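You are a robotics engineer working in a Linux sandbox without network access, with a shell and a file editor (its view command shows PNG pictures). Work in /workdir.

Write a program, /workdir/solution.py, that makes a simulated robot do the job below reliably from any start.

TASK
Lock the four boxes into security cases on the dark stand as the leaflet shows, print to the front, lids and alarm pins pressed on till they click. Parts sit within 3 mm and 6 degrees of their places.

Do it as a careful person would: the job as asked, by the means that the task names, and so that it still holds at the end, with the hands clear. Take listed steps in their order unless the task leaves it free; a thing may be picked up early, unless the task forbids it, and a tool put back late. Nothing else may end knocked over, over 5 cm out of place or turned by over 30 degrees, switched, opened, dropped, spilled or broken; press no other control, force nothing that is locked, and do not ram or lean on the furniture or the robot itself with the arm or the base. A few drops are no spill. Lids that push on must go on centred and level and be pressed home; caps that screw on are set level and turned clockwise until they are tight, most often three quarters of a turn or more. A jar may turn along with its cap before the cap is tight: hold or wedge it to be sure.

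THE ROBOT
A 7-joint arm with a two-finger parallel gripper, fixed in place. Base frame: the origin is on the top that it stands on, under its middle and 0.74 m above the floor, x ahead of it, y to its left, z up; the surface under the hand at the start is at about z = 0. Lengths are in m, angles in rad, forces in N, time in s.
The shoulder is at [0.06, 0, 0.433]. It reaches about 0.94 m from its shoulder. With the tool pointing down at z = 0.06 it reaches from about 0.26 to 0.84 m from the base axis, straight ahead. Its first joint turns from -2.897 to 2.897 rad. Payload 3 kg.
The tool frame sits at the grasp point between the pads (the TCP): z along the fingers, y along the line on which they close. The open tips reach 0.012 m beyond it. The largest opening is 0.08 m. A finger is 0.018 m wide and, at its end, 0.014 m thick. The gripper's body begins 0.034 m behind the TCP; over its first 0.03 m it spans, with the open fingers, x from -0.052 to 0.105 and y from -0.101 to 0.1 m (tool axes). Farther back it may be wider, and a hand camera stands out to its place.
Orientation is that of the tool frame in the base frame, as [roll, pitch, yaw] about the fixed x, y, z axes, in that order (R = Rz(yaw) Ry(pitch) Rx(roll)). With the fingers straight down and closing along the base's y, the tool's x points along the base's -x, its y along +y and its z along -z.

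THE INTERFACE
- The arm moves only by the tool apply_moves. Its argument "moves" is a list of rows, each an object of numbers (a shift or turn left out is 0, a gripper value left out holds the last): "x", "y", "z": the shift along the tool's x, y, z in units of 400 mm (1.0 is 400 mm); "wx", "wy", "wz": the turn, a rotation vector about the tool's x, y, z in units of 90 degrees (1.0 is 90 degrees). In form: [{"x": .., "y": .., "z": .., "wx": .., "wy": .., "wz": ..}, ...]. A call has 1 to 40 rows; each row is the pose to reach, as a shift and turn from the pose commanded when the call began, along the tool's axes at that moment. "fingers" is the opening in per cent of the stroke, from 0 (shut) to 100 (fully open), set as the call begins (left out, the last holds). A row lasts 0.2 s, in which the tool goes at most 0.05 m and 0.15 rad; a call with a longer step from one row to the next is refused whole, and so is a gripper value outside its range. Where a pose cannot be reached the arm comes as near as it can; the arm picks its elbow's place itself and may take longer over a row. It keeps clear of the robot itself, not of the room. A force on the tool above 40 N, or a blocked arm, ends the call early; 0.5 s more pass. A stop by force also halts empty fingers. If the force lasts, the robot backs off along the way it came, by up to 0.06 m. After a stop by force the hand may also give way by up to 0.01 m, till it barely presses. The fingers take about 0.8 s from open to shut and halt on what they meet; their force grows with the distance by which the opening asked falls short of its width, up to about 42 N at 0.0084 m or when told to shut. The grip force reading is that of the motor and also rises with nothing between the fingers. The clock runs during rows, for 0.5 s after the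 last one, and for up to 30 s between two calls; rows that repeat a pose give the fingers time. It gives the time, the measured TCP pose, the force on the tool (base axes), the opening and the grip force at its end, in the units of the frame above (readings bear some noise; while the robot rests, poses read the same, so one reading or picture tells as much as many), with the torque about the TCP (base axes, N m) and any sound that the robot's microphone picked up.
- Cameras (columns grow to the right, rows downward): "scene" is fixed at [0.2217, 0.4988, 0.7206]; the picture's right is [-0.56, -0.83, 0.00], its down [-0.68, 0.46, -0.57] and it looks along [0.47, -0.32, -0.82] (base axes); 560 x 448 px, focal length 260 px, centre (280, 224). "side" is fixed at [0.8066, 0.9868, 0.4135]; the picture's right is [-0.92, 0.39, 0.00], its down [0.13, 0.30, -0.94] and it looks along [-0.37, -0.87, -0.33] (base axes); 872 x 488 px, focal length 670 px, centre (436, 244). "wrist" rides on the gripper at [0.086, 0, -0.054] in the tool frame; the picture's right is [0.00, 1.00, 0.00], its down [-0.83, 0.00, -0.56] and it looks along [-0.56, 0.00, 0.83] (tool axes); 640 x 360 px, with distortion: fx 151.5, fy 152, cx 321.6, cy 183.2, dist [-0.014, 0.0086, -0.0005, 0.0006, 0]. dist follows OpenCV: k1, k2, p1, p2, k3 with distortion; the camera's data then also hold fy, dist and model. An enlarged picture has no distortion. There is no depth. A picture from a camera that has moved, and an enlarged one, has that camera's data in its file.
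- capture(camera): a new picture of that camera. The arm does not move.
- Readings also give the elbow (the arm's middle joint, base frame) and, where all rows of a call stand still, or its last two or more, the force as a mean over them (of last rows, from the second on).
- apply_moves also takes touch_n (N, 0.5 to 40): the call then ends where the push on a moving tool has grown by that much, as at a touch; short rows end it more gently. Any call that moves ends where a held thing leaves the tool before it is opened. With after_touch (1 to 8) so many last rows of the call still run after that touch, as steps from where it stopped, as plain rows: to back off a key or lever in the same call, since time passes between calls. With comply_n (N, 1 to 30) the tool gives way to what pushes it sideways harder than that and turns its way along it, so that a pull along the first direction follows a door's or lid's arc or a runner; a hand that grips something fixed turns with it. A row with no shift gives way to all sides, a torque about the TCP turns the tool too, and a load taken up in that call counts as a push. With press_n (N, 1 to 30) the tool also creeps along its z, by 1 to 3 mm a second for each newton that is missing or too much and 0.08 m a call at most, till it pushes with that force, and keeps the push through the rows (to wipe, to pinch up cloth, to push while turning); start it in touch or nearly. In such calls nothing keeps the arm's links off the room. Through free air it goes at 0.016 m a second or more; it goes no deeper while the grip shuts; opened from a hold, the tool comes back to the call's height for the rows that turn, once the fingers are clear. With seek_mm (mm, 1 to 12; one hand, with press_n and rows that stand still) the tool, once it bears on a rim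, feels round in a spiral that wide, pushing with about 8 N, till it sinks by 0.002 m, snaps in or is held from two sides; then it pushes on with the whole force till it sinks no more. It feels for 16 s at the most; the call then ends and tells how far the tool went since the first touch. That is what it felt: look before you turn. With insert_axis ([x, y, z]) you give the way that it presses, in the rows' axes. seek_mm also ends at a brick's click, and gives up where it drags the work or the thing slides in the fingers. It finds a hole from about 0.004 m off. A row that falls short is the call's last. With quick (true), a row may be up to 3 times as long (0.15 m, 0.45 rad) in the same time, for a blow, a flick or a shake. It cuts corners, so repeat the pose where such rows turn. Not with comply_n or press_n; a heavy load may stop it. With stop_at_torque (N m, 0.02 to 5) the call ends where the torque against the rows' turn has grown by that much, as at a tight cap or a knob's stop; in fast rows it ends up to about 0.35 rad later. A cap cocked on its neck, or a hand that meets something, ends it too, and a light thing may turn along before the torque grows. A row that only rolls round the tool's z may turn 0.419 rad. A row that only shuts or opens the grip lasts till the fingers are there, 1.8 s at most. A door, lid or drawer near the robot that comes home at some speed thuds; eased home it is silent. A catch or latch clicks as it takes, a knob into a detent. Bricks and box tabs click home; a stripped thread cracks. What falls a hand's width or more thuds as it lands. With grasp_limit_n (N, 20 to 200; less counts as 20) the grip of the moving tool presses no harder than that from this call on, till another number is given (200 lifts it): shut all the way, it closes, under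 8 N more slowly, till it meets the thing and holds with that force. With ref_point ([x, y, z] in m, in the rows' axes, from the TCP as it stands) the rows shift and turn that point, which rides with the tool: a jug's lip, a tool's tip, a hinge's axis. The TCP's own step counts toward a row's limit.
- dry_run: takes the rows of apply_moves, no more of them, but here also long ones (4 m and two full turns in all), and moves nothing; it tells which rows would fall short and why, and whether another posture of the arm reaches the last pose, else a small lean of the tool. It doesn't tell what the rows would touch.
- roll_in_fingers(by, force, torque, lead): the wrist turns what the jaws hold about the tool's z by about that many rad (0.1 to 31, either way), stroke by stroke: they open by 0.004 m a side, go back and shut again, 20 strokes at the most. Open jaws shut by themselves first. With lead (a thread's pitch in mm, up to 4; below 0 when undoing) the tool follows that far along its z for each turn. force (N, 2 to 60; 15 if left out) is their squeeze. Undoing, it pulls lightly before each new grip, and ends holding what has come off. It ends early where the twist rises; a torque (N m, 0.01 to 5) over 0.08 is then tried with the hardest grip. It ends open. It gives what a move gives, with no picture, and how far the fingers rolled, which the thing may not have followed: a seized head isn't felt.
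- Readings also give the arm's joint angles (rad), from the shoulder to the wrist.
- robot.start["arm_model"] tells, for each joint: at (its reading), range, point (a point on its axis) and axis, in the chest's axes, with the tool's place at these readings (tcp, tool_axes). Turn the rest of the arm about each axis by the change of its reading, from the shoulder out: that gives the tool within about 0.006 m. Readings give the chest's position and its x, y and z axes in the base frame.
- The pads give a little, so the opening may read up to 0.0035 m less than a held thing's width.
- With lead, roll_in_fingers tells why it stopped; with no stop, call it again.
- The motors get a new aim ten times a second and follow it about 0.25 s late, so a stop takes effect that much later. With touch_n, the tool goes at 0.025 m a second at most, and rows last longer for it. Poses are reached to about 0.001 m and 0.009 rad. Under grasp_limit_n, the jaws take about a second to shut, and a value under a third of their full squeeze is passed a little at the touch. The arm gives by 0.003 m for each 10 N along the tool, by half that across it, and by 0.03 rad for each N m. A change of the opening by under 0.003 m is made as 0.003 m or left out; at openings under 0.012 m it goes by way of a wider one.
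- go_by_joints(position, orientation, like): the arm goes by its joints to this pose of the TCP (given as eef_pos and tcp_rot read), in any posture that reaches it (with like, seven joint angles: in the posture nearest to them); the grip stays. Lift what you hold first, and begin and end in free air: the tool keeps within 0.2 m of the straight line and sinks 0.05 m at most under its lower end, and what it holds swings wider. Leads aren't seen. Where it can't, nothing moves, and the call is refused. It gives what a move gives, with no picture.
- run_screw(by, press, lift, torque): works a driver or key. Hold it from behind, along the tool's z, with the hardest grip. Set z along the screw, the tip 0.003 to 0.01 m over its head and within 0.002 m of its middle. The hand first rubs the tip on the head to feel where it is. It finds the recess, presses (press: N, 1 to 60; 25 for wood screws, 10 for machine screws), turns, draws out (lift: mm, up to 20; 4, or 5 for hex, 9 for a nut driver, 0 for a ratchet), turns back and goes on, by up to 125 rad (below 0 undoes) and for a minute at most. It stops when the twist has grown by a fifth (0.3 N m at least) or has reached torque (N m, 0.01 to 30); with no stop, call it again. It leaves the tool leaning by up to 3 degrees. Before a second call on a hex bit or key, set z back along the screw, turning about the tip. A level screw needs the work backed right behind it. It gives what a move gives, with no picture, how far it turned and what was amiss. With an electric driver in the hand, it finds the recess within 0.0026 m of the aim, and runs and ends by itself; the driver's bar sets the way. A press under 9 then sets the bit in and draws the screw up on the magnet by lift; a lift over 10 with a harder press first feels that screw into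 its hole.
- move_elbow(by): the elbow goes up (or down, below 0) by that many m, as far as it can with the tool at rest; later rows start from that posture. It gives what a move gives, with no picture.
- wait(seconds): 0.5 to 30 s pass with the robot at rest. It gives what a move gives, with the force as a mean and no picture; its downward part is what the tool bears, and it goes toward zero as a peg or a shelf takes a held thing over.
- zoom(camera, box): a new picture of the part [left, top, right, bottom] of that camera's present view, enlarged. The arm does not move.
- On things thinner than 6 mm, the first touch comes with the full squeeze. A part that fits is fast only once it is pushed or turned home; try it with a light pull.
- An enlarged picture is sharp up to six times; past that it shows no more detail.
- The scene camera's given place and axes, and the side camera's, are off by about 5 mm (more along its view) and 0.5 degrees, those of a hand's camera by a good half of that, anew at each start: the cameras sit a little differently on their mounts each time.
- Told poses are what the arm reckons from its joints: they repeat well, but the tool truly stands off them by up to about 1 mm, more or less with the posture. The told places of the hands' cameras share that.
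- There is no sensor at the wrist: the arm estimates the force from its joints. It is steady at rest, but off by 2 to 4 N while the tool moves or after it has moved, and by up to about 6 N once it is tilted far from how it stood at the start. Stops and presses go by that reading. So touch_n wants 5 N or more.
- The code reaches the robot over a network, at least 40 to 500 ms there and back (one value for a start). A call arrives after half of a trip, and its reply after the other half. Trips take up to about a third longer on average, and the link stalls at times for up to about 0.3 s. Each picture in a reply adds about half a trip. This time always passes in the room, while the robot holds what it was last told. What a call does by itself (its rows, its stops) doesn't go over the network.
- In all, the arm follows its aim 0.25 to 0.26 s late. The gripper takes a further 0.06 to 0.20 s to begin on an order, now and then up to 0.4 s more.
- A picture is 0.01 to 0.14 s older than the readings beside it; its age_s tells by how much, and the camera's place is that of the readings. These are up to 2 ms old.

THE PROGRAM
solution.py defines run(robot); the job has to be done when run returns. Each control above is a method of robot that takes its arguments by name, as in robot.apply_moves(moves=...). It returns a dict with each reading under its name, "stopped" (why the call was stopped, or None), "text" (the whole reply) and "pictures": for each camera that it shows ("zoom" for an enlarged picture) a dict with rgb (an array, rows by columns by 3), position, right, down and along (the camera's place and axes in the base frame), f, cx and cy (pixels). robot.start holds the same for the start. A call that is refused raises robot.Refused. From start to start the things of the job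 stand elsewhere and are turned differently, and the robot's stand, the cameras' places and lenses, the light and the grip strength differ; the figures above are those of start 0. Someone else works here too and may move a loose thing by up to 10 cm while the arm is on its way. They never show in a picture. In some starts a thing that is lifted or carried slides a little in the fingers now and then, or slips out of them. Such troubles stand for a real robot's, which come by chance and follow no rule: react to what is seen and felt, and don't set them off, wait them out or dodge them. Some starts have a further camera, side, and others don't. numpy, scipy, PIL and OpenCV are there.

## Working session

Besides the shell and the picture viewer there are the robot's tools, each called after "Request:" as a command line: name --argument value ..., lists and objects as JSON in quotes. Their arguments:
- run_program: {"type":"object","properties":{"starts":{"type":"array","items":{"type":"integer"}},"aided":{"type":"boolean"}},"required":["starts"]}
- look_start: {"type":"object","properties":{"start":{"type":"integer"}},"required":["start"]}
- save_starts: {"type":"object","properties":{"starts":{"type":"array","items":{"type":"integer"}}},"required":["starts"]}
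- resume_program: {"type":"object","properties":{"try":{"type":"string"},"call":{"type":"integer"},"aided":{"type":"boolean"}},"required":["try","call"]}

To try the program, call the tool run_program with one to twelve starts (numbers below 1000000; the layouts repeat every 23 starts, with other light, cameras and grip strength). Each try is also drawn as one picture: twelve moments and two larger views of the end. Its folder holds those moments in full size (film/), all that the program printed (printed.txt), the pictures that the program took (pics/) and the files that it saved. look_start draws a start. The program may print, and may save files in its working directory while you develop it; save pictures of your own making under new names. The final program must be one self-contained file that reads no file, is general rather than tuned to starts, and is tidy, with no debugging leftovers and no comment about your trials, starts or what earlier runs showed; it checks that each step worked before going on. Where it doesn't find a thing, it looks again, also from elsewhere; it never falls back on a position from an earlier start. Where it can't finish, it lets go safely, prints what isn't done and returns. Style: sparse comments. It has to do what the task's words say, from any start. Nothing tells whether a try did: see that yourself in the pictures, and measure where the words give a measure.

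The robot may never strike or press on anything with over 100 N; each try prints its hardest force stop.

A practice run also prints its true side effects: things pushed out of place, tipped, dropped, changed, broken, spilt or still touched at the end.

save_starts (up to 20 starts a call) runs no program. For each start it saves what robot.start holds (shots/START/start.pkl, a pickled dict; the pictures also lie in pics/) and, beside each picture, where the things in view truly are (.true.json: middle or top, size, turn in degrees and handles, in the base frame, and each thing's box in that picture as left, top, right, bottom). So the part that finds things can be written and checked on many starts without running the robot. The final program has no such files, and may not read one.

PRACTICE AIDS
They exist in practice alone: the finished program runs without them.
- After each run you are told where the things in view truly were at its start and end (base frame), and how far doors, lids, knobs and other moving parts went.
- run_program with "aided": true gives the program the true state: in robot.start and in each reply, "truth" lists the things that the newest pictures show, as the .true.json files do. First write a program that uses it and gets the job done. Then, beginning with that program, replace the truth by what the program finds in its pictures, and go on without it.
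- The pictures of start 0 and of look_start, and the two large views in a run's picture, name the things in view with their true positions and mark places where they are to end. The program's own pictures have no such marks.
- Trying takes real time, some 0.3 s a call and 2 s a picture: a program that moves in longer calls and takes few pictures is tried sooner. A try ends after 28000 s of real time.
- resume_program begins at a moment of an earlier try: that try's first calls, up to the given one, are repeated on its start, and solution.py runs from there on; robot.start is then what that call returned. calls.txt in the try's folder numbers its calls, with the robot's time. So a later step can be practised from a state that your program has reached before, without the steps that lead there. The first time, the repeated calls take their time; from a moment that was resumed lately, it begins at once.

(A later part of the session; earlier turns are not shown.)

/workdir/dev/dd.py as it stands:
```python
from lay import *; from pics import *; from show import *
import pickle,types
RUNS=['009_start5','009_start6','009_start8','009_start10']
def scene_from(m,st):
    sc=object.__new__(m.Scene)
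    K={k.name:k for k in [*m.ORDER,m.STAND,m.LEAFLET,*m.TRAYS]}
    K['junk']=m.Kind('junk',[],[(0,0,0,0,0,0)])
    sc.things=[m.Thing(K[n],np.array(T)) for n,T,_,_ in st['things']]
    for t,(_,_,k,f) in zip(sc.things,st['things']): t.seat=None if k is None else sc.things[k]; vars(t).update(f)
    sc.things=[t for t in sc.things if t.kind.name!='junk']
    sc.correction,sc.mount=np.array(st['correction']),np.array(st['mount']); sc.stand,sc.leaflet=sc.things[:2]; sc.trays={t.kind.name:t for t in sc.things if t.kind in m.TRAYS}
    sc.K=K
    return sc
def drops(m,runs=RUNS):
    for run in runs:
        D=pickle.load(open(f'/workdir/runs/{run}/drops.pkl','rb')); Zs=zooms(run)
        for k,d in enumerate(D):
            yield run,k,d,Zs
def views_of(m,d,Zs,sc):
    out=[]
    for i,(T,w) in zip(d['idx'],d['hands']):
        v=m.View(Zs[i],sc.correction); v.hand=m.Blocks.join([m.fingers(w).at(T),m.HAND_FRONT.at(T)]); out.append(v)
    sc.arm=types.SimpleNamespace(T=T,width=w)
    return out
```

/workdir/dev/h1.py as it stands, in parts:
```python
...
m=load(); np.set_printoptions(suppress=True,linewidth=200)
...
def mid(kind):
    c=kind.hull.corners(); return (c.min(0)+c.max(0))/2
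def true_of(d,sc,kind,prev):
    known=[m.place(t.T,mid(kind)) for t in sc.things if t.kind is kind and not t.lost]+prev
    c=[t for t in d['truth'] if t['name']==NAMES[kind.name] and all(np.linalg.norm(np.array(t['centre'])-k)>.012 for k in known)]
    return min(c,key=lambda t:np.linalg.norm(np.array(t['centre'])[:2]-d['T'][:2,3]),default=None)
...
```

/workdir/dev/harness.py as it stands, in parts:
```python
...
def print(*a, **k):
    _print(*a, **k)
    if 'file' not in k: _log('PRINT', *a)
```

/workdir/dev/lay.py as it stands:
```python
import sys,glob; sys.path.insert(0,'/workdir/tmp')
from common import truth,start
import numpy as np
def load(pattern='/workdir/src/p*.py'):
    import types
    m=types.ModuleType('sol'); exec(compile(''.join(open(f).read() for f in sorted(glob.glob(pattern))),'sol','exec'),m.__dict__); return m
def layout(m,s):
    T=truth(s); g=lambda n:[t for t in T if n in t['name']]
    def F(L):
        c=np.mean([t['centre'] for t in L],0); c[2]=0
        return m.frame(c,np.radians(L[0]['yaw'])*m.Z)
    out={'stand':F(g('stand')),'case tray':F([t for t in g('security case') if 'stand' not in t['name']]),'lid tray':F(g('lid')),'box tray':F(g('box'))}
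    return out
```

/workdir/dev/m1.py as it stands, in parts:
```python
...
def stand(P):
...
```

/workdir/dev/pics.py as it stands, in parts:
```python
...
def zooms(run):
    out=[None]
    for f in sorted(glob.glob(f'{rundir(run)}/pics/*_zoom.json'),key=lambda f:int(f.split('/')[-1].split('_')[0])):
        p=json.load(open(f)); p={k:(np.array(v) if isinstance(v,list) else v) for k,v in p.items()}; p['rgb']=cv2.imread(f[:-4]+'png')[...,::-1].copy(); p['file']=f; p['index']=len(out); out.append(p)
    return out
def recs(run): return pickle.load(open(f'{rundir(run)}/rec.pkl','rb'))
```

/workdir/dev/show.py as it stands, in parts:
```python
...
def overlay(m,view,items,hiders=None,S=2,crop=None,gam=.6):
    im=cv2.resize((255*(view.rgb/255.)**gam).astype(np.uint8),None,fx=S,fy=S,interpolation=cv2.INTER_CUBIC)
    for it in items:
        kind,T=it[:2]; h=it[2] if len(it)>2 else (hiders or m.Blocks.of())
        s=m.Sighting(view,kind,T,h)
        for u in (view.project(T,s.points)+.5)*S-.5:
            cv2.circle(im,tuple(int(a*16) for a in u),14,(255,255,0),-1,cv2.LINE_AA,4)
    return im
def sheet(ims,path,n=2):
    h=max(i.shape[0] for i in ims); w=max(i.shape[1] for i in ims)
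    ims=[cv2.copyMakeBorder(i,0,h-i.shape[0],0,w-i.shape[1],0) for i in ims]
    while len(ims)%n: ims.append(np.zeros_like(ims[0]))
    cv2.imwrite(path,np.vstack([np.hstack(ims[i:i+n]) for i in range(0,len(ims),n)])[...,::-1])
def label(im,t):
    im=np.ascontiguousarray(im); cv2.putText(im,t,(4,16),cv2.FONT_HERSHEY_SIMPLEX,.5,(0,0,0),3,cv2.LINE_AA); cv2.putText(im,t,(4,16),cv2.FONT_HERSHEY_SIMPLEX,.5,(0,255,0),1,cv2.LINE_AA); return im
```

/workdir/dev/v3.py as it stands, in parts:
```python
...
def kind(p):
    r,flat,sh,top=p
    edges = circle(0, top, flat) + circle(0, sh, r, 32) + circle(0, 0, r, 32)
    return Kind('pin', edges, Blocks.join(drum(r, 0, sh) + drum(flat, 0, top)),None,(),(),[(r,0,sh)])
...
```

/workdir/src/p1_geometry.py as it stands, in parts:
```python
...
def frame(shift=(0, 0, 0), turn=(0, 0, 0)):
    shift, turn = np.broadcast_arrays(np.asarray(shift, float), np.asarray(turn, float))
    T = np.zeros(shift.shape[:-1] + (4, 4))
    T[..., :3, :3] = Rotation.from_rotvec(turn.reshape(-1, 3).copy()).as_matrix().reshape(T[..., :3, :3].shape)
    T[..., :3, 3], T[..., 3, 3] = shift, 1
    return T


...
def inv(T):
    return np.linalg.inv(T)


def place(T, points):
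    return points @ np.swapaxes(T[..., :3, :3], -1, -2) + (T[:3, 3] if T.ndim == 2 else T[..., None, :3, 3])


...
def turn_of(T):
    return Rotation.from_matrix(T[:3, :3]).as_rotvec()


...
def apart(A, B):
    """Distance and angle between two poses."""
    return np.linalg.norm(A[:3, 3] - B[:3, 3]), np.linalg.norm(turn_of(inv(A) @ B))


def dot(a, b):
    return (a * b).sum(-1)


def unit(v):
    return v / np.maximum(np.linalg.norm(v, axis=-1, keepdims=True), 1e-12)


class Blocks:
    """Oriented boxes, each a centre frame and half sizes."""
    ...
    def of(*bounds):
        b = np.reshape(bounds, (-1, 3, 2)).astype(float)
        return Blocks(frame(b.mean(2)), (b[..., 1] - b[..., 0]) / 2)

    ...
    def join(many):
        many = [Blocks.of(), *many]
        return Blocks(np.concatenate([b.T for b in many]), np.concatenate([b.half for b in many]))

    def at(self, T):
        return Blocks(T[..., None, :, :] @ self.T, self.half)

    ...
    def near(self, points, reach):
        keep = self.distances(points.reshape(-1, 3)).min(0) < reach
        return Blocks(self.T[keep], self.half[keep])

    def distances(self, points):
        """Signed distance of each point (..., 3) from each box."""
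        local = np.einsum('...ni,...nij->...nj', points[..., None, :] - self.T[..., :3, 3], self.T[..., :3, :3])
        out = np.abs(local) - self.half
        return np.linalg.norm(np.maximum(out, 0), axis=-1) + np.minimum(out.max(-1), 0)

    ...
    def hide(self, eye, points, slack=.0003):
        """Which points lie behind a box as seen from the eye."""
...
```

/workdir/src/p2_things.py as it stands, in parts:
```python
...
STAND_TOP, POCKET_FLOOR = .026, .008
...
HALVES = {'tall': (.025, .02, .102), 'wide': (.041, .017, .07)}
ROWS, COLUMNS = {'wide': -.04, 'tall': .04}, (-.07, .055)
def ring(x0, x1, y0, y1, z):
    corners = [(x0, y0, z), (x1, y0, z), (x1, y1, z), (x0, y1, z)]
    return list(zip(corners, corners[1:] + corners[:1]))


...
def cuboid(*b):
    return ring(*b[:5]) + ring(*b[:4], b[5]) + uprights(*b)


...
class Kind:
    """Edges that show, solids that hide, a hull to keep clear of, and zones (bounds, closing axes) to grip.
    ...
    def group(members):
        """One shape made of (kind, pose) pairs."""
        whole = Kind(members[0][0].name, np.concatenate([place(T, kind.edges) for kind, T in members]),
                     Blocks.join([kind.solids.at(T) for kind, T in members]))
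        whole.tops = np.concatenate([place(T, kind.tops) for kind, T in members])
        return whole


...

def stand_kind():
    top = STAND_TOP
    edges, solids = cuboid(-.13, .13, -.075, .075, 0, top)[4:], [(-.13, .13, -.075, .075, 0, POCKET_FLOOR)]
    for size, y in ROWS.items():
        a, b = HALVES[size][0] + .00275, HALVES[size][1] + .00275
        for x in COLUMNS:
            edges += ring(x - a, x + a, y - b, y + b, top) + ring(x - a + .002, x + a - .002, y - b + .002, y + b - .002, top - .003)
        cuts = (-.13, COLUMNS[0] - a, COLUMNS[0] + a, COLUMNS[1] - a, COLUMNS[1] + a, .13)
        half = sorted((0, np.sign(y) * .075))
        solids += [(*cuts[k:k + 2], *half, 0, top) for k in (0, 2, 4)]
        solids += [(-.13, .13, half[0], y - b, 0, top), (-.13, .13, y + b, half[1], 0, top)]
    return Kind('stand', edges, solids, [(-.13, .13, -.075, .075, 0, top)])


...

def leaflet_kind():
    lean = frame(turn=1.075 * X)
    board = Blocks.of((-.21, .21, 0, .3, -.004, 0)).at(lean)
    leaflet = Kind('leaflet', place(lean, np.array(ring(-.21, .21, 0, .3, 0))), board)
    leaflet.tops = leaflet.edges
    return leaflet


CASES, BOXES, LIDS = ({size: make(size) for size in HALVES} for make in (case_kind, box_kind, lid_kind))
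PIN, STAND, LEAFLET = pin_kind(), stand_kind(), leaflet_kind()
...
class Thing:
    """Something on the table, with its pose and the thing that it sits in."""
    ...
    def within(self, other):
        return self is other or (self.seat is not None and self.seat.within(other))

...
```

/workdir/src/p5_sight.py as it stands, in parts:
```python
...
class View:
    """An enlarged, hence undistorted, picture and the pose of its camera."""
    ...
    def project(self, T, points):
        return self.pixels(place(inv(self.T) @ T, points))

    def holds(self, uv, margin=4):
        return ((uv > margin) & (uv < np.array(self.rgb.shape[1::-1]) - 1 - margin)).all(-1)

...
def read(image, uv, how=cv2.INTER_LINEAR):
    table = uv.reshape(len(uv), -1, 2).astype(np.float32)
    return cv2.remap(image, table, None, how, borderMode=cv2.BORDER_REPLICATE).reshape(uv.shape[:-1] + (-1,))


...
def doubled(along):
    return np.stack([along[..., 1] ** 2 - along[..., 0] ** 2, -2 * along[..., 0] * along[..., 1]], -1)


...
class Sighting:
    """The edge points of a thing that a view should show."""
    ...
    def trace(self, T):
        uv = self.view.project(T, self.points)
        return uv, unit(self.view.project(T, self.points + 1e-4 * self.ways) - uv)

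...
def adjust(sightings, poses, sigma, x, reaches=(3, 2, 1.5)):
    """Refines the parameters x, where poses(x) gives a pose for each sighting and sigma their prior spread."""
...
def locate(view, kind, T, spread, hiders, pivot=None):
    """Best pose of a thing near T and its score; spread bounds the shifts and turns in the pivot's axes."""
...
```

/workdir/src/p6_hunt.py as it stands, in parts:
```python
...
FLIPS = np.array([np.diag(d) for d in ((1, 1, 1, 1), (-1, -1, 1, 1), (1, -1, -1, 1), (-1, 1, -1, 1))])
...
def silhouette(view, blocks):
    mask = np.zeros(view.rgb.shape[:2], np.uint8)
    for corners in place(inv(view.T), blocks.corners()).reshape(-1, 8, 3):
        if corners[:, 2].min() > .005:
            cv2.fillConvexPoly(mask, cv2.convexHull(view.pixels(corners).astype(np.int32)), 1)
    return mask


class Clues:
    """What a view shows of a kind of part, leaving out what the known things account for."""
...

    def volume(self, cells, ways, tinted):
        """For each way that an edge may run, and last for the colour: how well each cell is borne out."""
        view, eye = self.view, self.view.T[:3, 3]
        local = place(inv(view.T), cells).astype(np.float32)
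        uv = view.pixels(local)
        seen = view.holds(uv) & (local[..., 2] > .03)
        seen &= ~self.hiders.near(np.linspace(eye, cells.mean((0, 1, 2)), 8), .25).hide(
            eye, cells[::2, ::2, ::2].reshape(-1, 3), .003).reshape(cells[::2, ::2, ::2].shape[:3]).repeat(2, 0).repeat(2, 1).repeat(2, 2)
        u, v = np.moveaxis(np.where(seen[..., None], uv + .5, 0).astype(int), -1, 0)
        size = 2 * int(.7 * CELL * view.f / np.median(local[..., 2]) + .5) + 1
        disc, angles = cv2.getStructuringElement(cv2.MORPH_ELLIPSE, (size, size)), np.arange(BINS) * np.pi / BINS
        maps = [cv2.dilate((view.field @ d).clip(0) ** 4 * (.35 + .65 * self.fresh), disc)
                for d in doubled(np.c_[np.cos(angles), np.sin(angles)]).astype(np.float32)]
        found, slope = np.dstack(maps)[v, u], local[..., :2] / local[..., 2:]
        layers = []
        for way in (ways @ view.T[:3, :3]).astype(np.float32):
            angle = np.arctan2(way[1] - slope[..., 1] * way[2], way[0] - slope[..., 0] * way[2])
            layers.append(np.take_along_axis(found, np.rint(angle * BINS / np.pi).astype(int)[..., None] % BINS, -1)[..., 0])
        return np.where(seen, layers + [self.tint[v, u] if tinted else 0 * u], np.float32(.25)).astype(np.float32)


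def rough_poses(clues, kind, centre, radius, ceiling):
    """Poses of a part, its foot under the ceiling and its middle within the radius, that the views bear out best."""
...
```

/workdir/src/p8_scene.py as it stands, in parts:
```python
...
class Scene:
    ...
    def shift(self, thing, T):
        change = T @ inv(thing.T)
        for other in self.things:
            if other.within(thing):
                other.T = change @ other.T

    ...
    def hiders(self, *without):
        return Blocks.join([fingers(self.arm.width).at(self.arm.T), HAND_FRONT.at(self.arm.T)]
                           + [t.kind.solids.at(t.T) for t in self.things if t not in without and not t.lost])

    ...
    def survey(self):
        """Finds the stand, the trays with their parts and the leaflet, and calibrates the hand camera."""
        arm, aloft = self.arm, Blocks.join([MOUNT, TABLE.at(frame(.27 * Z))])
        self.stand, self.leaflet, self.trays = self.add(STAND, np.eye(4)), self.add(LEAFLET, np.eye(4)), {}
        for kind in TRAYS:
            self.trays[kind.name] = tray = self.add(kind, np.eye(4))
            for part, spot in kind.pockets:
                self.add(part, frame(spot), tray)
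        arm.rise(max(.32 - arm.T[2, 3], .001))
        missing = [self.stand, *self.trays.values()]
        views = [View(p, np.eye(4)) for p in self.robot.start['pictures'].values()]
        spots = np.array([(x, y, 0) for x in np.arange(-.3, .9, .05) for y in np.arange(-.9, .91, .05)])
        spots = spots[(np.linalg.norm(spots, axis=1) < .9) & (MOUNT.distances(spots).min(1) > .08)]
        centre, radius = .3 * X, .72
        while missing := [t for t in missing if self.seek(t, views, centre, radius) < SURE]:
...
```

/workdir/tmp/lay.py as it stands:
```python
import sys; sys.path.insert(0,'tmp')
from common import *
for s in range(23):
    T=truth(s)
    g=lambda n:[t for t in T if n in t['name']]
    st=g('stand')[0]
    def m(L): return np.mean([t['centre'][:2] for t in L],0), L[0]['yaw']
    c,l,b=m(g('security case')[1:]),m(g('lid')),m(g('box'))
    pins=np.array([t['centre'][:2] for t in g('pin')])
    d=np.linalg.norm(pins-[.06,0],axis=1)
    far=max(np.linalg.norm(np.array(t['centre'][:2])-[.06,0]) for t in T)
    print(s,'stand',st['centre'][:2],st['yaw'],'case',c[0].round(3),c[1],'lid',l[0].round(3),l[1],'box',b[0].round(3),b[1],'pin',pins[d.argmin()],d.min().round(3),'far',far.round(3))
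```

```bash
cd /workdir; mkdir -p bak; cp -r src bak/src_$(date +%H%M); cd src
python3 - <<'E'
p='p2_things.py'; s=open(p).read()
a=s.index('def stand_kind'); b=s.index('def leaflet_kind')
s=s[:a]+'''def pocketed(slab, pockets):
    """The solids of a slab with rows of pockets (x0, x1, y0, y1, floor) in it."""
    x0, x1, y0, y1, _, top = slab
    solids, done = [(*slab[:5], pockets[0][4])], y0
    for row in sorted({p[2:4] for p in pockets}):
        cuts = [x0, *sorted(x for p in pockets if p[2:4] == row for x in p[:2]), x1]
        solids += [(x0, x1, done, row[0], 0, top)] + [(*cuts[k:k + 2], row[0] - .001, row[1] + .001, 0, top) for k in range(0, len(cuts), 2)]
        done = row[1]
    return solids + [(x0, x1, done, y1, 0, top)]


def stand_kind():
    slab = (-.13, .13, -.075, .075, 0, STAND_TOP)
    edges, pockets = cuboid(*slab)[4:], []
    for (size, y), x in itertools.product(ROWS.items(), COLUMNS):
        a, b = HALVES[size][0] + .00275, HALVES[size][1] + .00275
        pockets.append((x - a, x + a, y - b, y + b, POCKET_FLOOR))
        edges += ring(*pockets[-1][:4], STAND_TOP) + ring(x - a + .002, x + a - .002, y - b + .002, y + b - .002, STAND_TOP - .003)
    return Kind('stand', edges, pocketed(slab, pockets), [slab])


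def tray_kind(name, slabs, parts):
    pockets = []
    for part, (x, y, _) in parts[:4]:
        a, b = part.hull.half[0, :2] + (-.0015 if part in LIDS.values() else .0025)
        pockets.append((x - a, x + a, y - b, y + b, .004))
    edges = [e for s in slabs for e in ring(*s[:4], s[5])] + [e for p in pockets for e in ring(*p[:4], slabs[0][5])]
    tray = Kind(name, edges, pocketed(slabs[0], pockets) + slabs[1:], slabs)
    tray.tops, tray.parts = tray.edges[:4 * len(slabs)], parts
    return tray


'''+s[b:]
open(p,'w').write(s)
p='p8_scene.py'; s=open(p).read()
s=s.replace("in kind.pockets:","in kind.parts:")
open(p,'w').write(s)
p='p6_hunt.py'; s=open(p).read()
s=s.replace('''    def volume(self, cells''','''    def support(self, kind, T):
        """The length of edge, and of colour, that speaks for a pose less that against it; and the length in view."""
        s = Sighting(self.view, kind, T, self.hiders)
        if not s.share:
            return np.zeros(2)
        uv, along = s.trace(T)
        weight = s.step * (.3 + .7 * read(self.fresh, uv)[:, 0])
        merit = weight @ (dot(read(self.view.field, uv), doubled(along)) - .3)
        if kind.hue is not None:
            merit += weight.sum() * min(self.tint[silhouette(self.view, Blocks(kind.hull.T[:1], kind.hull.half[:1] * .7).at(T)) > 0].mean() - .45, 0)
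        return np.array([merit, weight.sum()])

    def print_match(self, kind, T):
        """How well the pale patches on a box's front and back agree with its print."""
        half, view, total = kind.hull.half[0], self.view, 0
        for side in (1, -1):
            x, z = np.meshgrid(*[np.arange(.003 - h, h - .002, .002) for h in half[::2]])
            points = np.stack([x, side * half[1] + 0 * x, z + half[2]], -1).reshape(-1, 3)
            facing = side * unit(place(inv(T), view.T[:3, 3]) - points.mean(0))[1]
            points = points[view.holds(view.project(T, points)) & ~self.hiders.hide(view.T[:3, 3], place(T, points))]
            if facing > .15 and len(points) > 40:
                inked, vivid = kind.print.distances(points).min(1) < 0, read(self.vivid, view.project(T, points))[:, 0]
                if 0 < inked.mean() < 1:
                    total -= facing * len(points) / x.size * np.corrcoef(inked, vivid)[0, 1]
        return total

    def volume(self, cells''')
s+='''

def refine(clues, kind, T, reaches):
    """The pose near T that fits all views best."""
    centre = kind.hull.T[0]
    sigma = np.array([.004] * 3 + [.1, .1, .001 if kind is PIN else .1])
    for reach in reaches:
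        sightings = [s for c in clues if (s := Sighting(c.view, kind, T, c.hiders)).share]
        if sightings:
            def poses(x):
                return [T @ centre @ frame(x[:3], x[3:]) @ inv(centre)] * len(sightings)

            T = poses(adjust(sightings, poses, sigma, np.zeros(6), reach))[0]
    return T


def hunt(clues, kind, solids, centre, radius, ceiling):
    """The likeliest pose of a part that rests on the solids, and its score from 0 to 1."""
    def judged(T):
        T = refine(clues, kind, T, ((6, 4), (3, 2, 1.5)))
        merit, length = sum(c.support(kind, T) for c in clues)
        gap = kind.hull.at(T).gap(solids)
        return merit * np.interp(gap, (-.009, -.003, .003, .009), (0, 1, 1, .6)), T, .3 + merit / max(length, .04 * len(clues))

    starts, middle = [], kind.hull.T[0]
    for T in rough_poses(clues, kind, centre, radius, ceiling)[:600]:
        gaps = [apart(T @ middle, S @ middle) for S in starts]
        if len(starts) < 30 and all(d > .007 or a > .3 for d, a in gaps) and sum(d < .025 for d, _ in gaps) < 10:
            starts.append(T)
    found = sorted(map(judged, starts), key=lambda f: -f[0])
    turns = np.concatenate([FLIPS[1:] * (1, 1, 1, 1), frame(np.r_[np.eye(3), -np.eye(3)] * .0035)])
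    for _ in range(2):
        found = sorted(found + [judged(found[0][1] @ middle @ turn @ inv(middle)) for turn in turns], key=lambda f: -f[0])
    return found
'''
open(p,'w').write(s)
E
cat > ../dev/h2.py <<'E'
from h1 import *
import functools
ims=[]
for run in sys.argv[2:]:
  run,_,only=run.partition(':'); only=[int(a) for a in only.split(',')] if only else None
  prev=[]
  for run,k,d,Zs in drops(m,[run]):
    sc=scene_from(m,d['state']); kind=sc.K[d['kind']]; fn=f'/workdir/tmp/hunt_{run}_{k}.pkl'
    if only is None or k in only:
        vs=views_of(m,d,Zs,sc); known=[t for t in sc.things if not t.lost]+prev
        for root in [t for t in known if t.seat is None and not t.kind.zones and t.kind is not m.LEAFLET]:
            G=sc.group(root); hid=[t.kind.solids.at(t.T) for t in known if not t.within(root)]
            S=[s for v in vs if (s:=m.Sighting(v,G,root.T,m.Blocks.join([v.hand]+hid))).share]
            if S:
                x=m.adjust(S,lambda x:[root.T@m.frame(x[:3],x[3:])]*len(S),np.array([.002,.002,.0005,.001,.001,.01]),np.zeros(6),(4,3,2,1.5)); sc.shift(root,root.T@m.frame(x[:3],x[3:]))
        tr=true_of(d,sc,kind,[m.place(t.T,mid(kind)) for t in prev if t.kind is kind]); t0=time.time()
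        clues=[m.Clues(v,kind,known,v.hand) for v in vs]
        F=m.hunt(clues,kind,m.Blocks.join([m.TABLE,m.MOUNT]+[t.kind.solids.at(t.T) for t in known]),d['T'][:3,3],.2,.045)
        mer,T,sco=F[0]; C=kind.hull.T[0]
        other=next((f for f in F if m.apart(f[1]@C,T@C)[0]>.03),(0,0,0)); flip=next((f for f in F if m.apart(f[1]@C,T@C)[0]<.03 and m.apart(f[1],T)[1]>.4),(0,0,0))
        pm=''
        if kind.print:
            V=[T@C@f@m.inv(C) for f in m.FLIPS]; pm=np.array([sum(c.print_match(kind,P) for c in clues) for P in V]); T=V[pm.argmax()]; pm=np.sort(pm)[::-1].round(2)
        print(run[4:],k,kind.name,f'merit {mer:.2f} score {sco:.2f} other {other[0]:.2f}/{other[2]:.2f} flip {flip[0]:.2f}','err',tr and ((m.place(T,mid(kind))-tr['centre'])*1e3).round(),tr and tr['tilt'],round(np.degrees(np.arccos(np.clip(T[2,2],-1,1)))),pm,f'{time.time()-t0:.0f}s',flush=True)
        pickle.dump(T,open(fn,'wb'))
        for v,c in list(zip(vs,clues))[:3]:
            im=overlay(m,v,[(kind,T,c.hiders)],S=2); u=(v.project(T,mid(kind)[None])[0]*2).astype(int).clip((130,130),np.array(im.shape[1::-1])-130)
            ims.append(label(im[u[1]-130:u[1]+130,u[0]-130:u[0]+130],f'{run[9:]} {k} {kind.name}'))
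    if os.path.exists(fn): prev.append(m.Thing(kind,pickle.load(open(fn,'rb'))))
sheet(ims,f'/workdir/tmp/{sys.argv[1]}.png',6)
E
cd ../dev; export OMP_NUM_THREADS=1 OPENBLAS_NUM_THREADS=1; (timeout 570 python3 h2.py a 009_start5 009_start6 > /tmp/o1 2>&1 &) ; timeout 570 python3 h2.py b 009_start8 009_start10 > /tmp/o2 2>&1; cat /tmp/o1 /tmp/o2
```

```text
start5 0 tall box merit 0.69 score 0.83 other -0.00/0.30 flip 0.69 err [ 1. -1. -3.] 90 90 [ 2.26  0.12 -0.11 -0.74] 13s
start5 1 wide case merit 1.16 score 0.63 other 0.02/0.30 flip 1.03 err [ -0. -10.  18.] 65 66  40s
start5 2 tall lid merit 0.76 score 0.81 other -0.00/0.15 flip 0.68 err [ 1. -0. -3.] 0 0  26s
start5 3 wide box merit 0.65 score 0.88 other -0.00/0.07 flip 0.65 err [ 0. -1. -1.] 59 59 [ 1.39  0.57  0.17 -0.36] 17s
start5 4 tall case merit 2.15 score 0.77 other 0.45/0.40 flip 1.82 err [-0.  1. -0.] 90 90  40s
start5 5 wide lid merit 0.69 score 0.72 other 0.46/0.51 flip 0.65 err [ 1. -0. -2.] 0 1  32s
start5 6 wide lid merit 0.63 score 0.73 other 0.00/0.44 flip 0.45 err [ 1. -0. -3.] 0 1  32s
start5 7 tall box merit 0.58 score 0.82 other -0.00/0.27 flip 0.58 err [ 0. -0. -2.] 58 57 [ 2.45  0.13 -0.21 -0.67] 18s
start5 8 tall lid merit 0.62 score 0.68 other 0.10/0.39 flip 0.29 err [ 2. -0. -1.] 148 156  28s
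start6 0 tall box merit 0.32 score 0.70 other 0.19/0.47 flip 0.31 err [-1. -2. -3.] 90 89 [ 1.68 -0.07 -0.2  -0.39] 15s
start8 0 tall case merit 1.44 score 0.69 other -0.00/0.22 flip 1.05 err [-0. -0. -1.] 0 0  39s
start8 1 wide box merit 0.67 score 0.85 other 0.00/0.31 flip 0.66 err [ 0. -0. -1.] 0 1 [ 0.46  0.22  0.04 -0.11] 12s
start8 2 wide case merit 2.12 score 0.76 other 0.21/0.35 flip 1.66 err [-1. -0.  0.] 90 90  41s
start8 3 pin merit 0.10 score 0.45 other 0.00/0.79 flip 0.09 err None None 88  9s
start8 4 wide lid merit 0.79 score 0.72 other 0.00/0.42 flip 0.64 err [-0. -0.  0.] 90 86  34s
start8 5 tall lid merit 0.52 score 0.72 other -0.00/0.08 flip 0.49 err [-0. -0. -0.] 0 1  24s
start8 6 tall box merit 0.60 score 0.80 other 0.01/0.32 flip 0.60 err [ 0.  0. -0.] 90 90 [ 2.26  0.1  -0.08 -0.85] 16s
start8 7 tall case merit 1.44 score 0.84 other 0.44/0.49 flip 1.29 err [-0. -1.  0.] 90 90  46s
start8 8 wide case merit 1.87 score 0.76 other -0.00/0.15 flip 1.53 err [-1. -1.  0.] 90 90  46s
start10 0 tall box merit 0.54 score 0.77 other -0.01/0.28 flip 0.54 err [-1.  1. -4.] 90 90 [ 0.62  0.04 -0.1  -0.14] 15s
start10 1 tall case merit 0.99 score 0.56 other 0.44/0.43 flip 0.40 err [ 1.  1. -4.] 90 90  43s
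start10 2 wide box merit 0.33 score 0.80 other -0.00/0.30 flip 0.33 err [ 1.  1. -5.] 90 89 [ 2.49  1.17  0.25 -0.65] 15s
start10 3 pin merit 0.16 score 0.57 other 0.00/0.45 flip 0.16 err None None 113  8s
start10 4 pin merit 0.00 score 0.34 other 0.00/0.56 flip 0.00 err [-161.   56.    8.] 100 15  7s
start10 5 tall box merit 0.29 score 0.54 other -0.10/0.16 flip 0.29 err [4. 2. 2.] 90 89 [ 0.34 -0.15 -0.25 -0.69] 16s
start10 6 wide box merit 0.44 score 0.79 other -0.00/0.07 flip 0.43 err [-0. -0. -4.] 0 1 [ 0.63  0.27  0.05 -0.2 ] 15s
```

View /workdir/tmp/b.png

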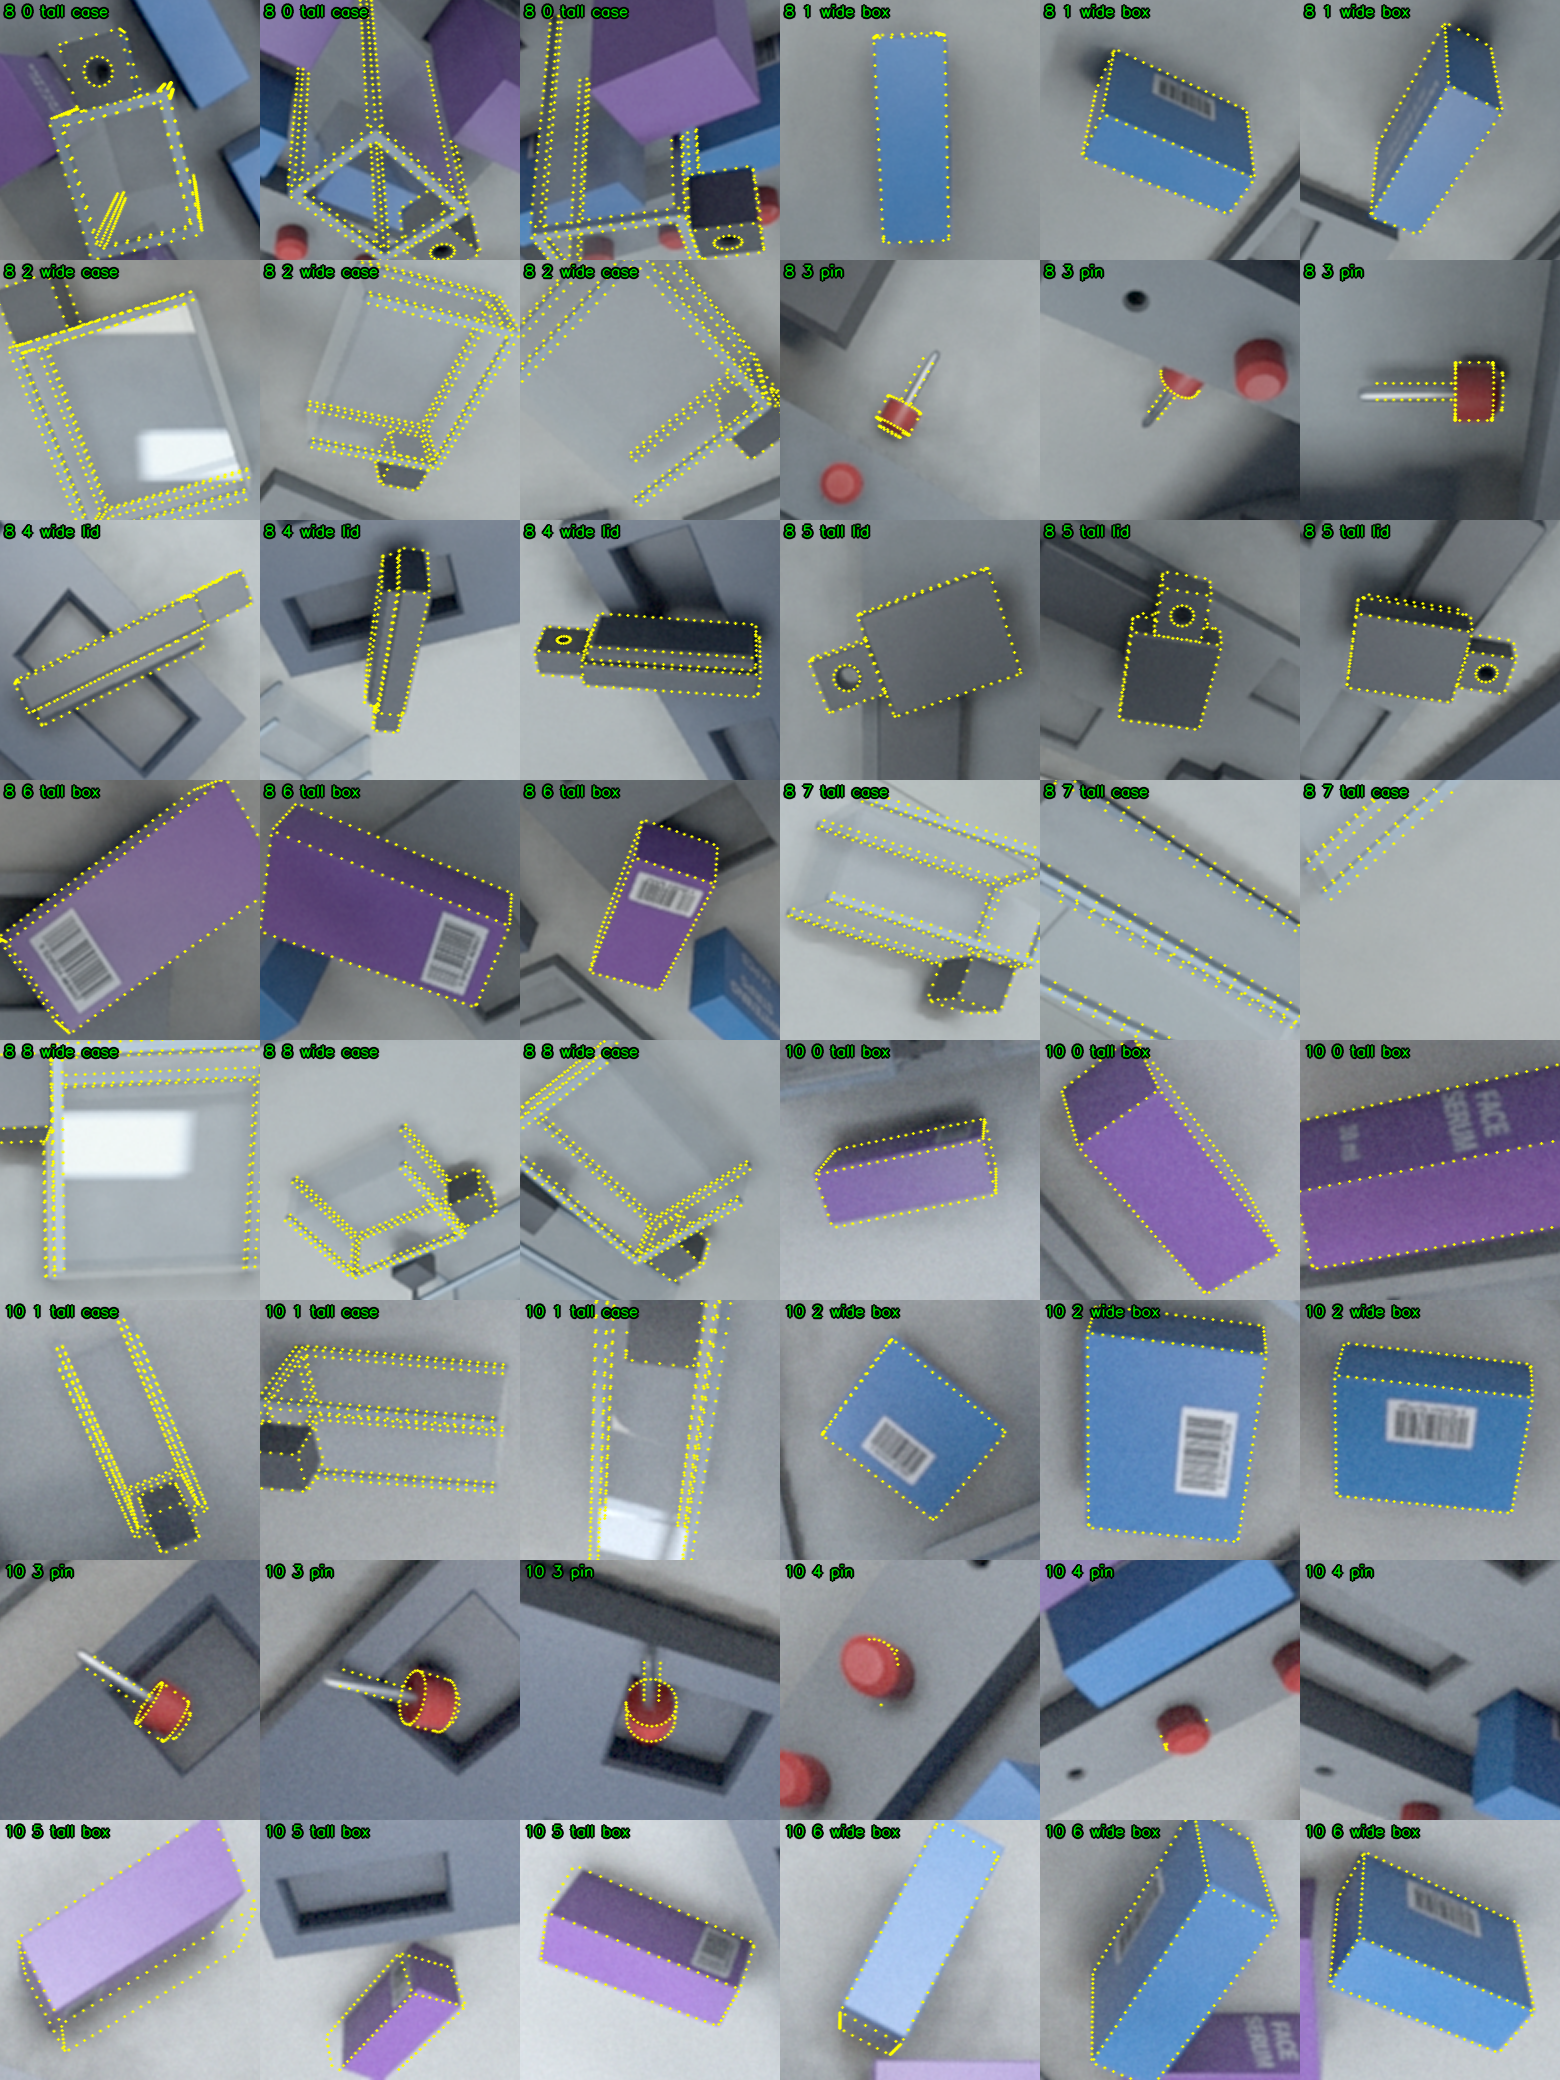

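```bash
cd /workdir/dev; cat > cal.py <<'E'
from dd import *
m=load(); np.set_printoptions(suppress=True,linewidth=200)
def d6(T): return np.r_[T[:3,3]*1e3,m.turn_of(T)*1e3].round(1)
for run in ['009_start5','009_start8','009_start10']:
    D=[d for _,_,d,Zs in drops(m,[run])]; Zs=zooms(run); R=recs(run); sc=scene_from(m,D[0]['state']); corr=sc.correction
    fr=[r for r in R if r['kind']=='fingers'][-1]; near=m.View(Zs[fr['index']],corr); tool=fr['T']; marks=m.Kind('f',fr['edges'],[])
    S=[]; 
    for d in D:
        s2=scene_from(m,d['state'])
        for v in views_of(m,d,Zs,s2):
            T,score=m.locate(v,m.STAND,sc.stand.T,m.ROUGH,v.hand); s=m.Sighting(v,m.STAND,T,v.hand)
            if s.share>.7 and score>.6: S.append((s,T))
    print(run,'corr',d6(corr),len(S),'stand',sc.stand.T[:3,3].round(4))
    far=m.View(Zs[fr['index']+1],corr); S0=m.Sighting(far,m.STAND,sc.stand.T,m.Blocks.of())
    def solve(SS,zs=.0007):
        allS=[m.Sighting(near,marks,tool,m.Blocks.of())]+SS; n=len(SS)
        def poses(x):
            C=m.inv(m.frame(x[:3],x[3:6])); st=sc.stand.T@m.frame(x[6:9],x[9:12])
            return [near.T@C@m.inv(near.T)@tool]+[s.view.T@C@m.inv(s.view.T)@m.frame(x[12+3*k:15+3*k])@st for k,s in enumerate(SS)]
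        x=m.adjust(allS,poses,np.array([.003]*3+[.008]*3+[.005,.005,zs,.0007,.0007,.02]+[.0004]*3*n),np.zeros(12+3*n),(7,5,4,3,2,1.5,1.5))
        return np.r_[x[:12]*1e3].round(1),np.round([s.score(T) for s,T in zip(allS,poses(x))],2)[:5]
    print(' one',*solve([S0])); print(' all',*solve([S0]+[s for s,_ in S])); print(' allz',*solve([S0]+[s for s,_ in S],.005))
    for s,_ in S[:8]: print('  two',*solve([S0,s]),round(np.degrees(m.apart(s.view.T,far.T)[1])))
E
timeout 500 python3 cal.py
```

```text
009_start5 corr [ 1.2  0.6 -0.2 -1.2  1.1  0.4] 8 stand [ 0.4278 -0.194   0.    ]
 one [ 0.  -0.1  0.  -0.6 -0.2  0.1 -0.3  0.1 -0.5 -0.1 -0.  -0.1] [0.9  0.93]
 all [ 0.2 -0.1  0.1 -1.7 -1.6 -0.3 -0.2  0.2 -1.5  0.4  1.  -0.6] [0.89 0.93 0.89 0.85 0.89]
 allz [ 0.2 -0.1  0.1 -1.6 -1.5 -0.4 -0.1  0.2 -1.7  0.4  1.  -0.5] [0.89 0.93 0.89 0.85 0.9 ]
  two [ 0.2  0.2 -0.1  1.9 -1.5 -0.   0.7  0.4 -0.9  0.  -0.1 -0.8] [0.89 0.93 0.88] 33
  two [ 0.2 -0.  -0.  -0.2 -1.6 -0.6  0.   0.7 -0.8 -0.  -0.1 -0.4] [0.89 0.93 0.85] 66
  two [ 0.  -0.2  0.1 -1.8 -0.2 -0.4 -0.5  0.1 -1.   0.2  0.2  0.1] [0.89 0.93 0.89] 124
  two [ 0.1  0.1 -0.1  1.7 -1.2 -1.1  0.7 -0.2 -1.1 -0.1  0.1  0.1] [0.89 0.93 0.87] 33
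  two [-0.1 -0.2  0.  -2.   0.1 -2.  -0.5  0.1 -1.  -0.   0.2  2.1] [0.88 0.93 0.86] 65
  two [ 0.2  0.1 -0.1  1.6 -1.3 -0.   0.6  0.3 -1.  -0.1 -0.1 -0.6] [0.9  0.93 0.86] 1
  two [ 0.2 -0.2  0.1 -1.7 -1.5  0.6 -0.6  0.5 -0.9 -0.1  0.2 -0.9] [0.89 0.93 0.8 ] 151
  two [ 0.4 -0.2  0.  -1.4 -2.8  0.8 -0.3  0.6 -1.3  0.2  0.3 -0.7] [0.89 0.93 0.86] 98
009_start8 corr [-1.6 -0.5  4.8 -2.   5.9  6.7] 12 stand [ 0.4119 -0.1967  0.    ]
 one [ 0.1 -0.1  0.1 -0.7  0.4  1.7  0.2 -0.5 -1.1 -0.  -0.1 -1.7] [0.92 0.93]
 all [ 0.2  0.3 -0.2  4.  -1.6  0.8 -0.   1.3 -1.6  0.7  0.3 -1.2] [0.92 0.93 0.9  0.86 0.84]
 allz [ 0.2  0.3 -0.2  4.  -1.6  0.8 -0.   1.3 -1.7  0.7  0.3 -1.2] [0.92 0.93 0.9  0.86 0.84]
  two [ 0.3  0.2 -0.1  3.3 -1.5  2.9  0.1  1.1 -1.4  0.1 -0.1 -3.3] [0.92 0.93 0.9 ] 122
  two [ 0.2  0.3 -0.2  3.9 -1.5  0.8 -0.   1.3 -1.3  0.3  0.  -1.3] [0.93 0.93 0.86] 180
  two [ 0.3  0.2 -0.1  2.8 -2.   1.7 -0.3  0.9 -1.5  0.1  0.  -2.1] [0.93 0.93 0.84] 120
  two [ 0.3  0.1  0.   1.5 -1.3  3.2 -0.   0.5 -1.5  0.  -0.  -3.4] [0.92 0.93 0.83] 27
  two [ 0.2  0.2 -0.1  2.2 -1.5  0.6 -0.1  0.9 -1.5  0.1 -0.  -0.9] [0.92 0.93 0.73] 93
  two [ 0.4  0.3 -0.1  3.3 -2.5  1.8 -0.3  1.1 -1.7  0.1  0.1 -2.6] [0.93 0.93 0.85] 120
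  two [ 0.   0.3 -0.1  3.5 -0.3  0.4  0.4  1.2 -1.3  0.1 -0.  -0.5] [0.93 0.93 0.74] 122
  two [ 0.1  0.1 -0.   1.5 -0.3  1.4 -0.   0.4 -1.2  0.1  0.  -1.5] [0.93 0.93 0.85] 40
009_start10 corr [-1.4  1.   2.5  9.   2.6 -4.4] 8 stand [0.4613 0.1773 0.    ]
 one [-0.3  0.2 -0.1  2.2  1.7 -1.4  0.9 -0.4 -0.5 -0.  -0.   1.3] [0.79 0.82]
 all [-0.4 -0.6  0.3 -7.1  3.4 -0.1 -2.2 -0.2 -2.2  0.6  0.7  0.3] [0.79 0.82 0.81 0.81 0.85]
 allz [-0.4 -0.6  0.3 -6.9  3.5 -0.2 -2.2 -0.2 -2.4  0.6  0.7  0.4] [0.78 0.82 0.81 0.81 0.85]
  two [-0.2 -0.3  0.1 -3.3  1.6 -1.6 -1.2  0.4 -1.3 -0.   0.2  1.3] [0.79 0.82 0.81] 60
  two [-0.5 -0.6  0.3 -6.7  3.8 -1.2 -2.4 -0.2 -1.8  0.1  0.4  2.2] [0.79 0.82 0.81] 72
  two [-0.5 -0.7  0.3 -7.4  3.6 -1.2 -2.5 -0.4 -2.   0.1  0.3  2.2] [0.79 0.82 0.85] 128
  two [-0.4 -0.4  0.2 -5.   2.7 -1.8 -1.8 -0.4 -1.7 -0.   0.1  2.2] [0.79 0.82 0.82] 61
  two [-0.4 -0.6  0.3 -7.   3.4 -0.8 -2.4 -0.3 -2.1  0.1  0.2  1.3] [0.79 0.82 0.81] 97
  two [-0.4 -0.6  0.3 -6.7  2.9 -1.4 -2.3 -0.1 -1.9 -0.   0.1  1.9] [0.79 0.82 0.76] 180
  two [-0.3 -0.3  0.1 -3.   2.7  0.3 -1.4 -1.  -1.3  0.1  0.1  0.2] [0.79 0.82 0.83] 30
  two [-0.4 -0.4  0.2 -4.   3.  -1.4 -1.3 -0.4 -1.5  0.  -0.1  2. ] [0.79 0.82 0.79] 50
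```

```bash
cd /workdir/dev; cat > pn.py <<'E'
from h1 import *
ims=[]
for run,k,d,Zs in drops(m,['009_start10']):
    if k==4:
        for i in d['idx']: ims.append(label(cv2.resize(Zs[i]['rgb'],None,fx=.8,fy=.8),str(i)))
        print([ (t['centre'],t['tilt']) for t in d['truth'] if 'pin' in t['name']], d['T'][:3,3])
Zs=zooms('008_start1'); R=recs('008_start1')
for r in [r for r in R if r['kind']=='pin' and r['pivot'] is not None][:3]:
    v=m.View(Zs[r['index']],r['correction']); im=overlay(m,v,[(m.PIN,r['R'],m.Blocks(*r['hiders']))],S=3); u=(v.project(r['R'],np.array([[0,0,-.008]]))[0]*3).astype(int)
    im=cv2.copyMakeBorder(im,300,300,300,300,0); ims.append(im[u[1]+100:u[1]+500,u[0]+50:u[0]+550])
sheet(ims,'/workdir/tmp/a.png',3)
E
python3 pn.py
```

```text
[([0.212, -0.042, 0.03], 0), ([0.247, -0.007, 0.03], 0), ([0.41, -0.066, 0.017], 100)] [ 0.39019917 -0.07962017  0.10896966]
```

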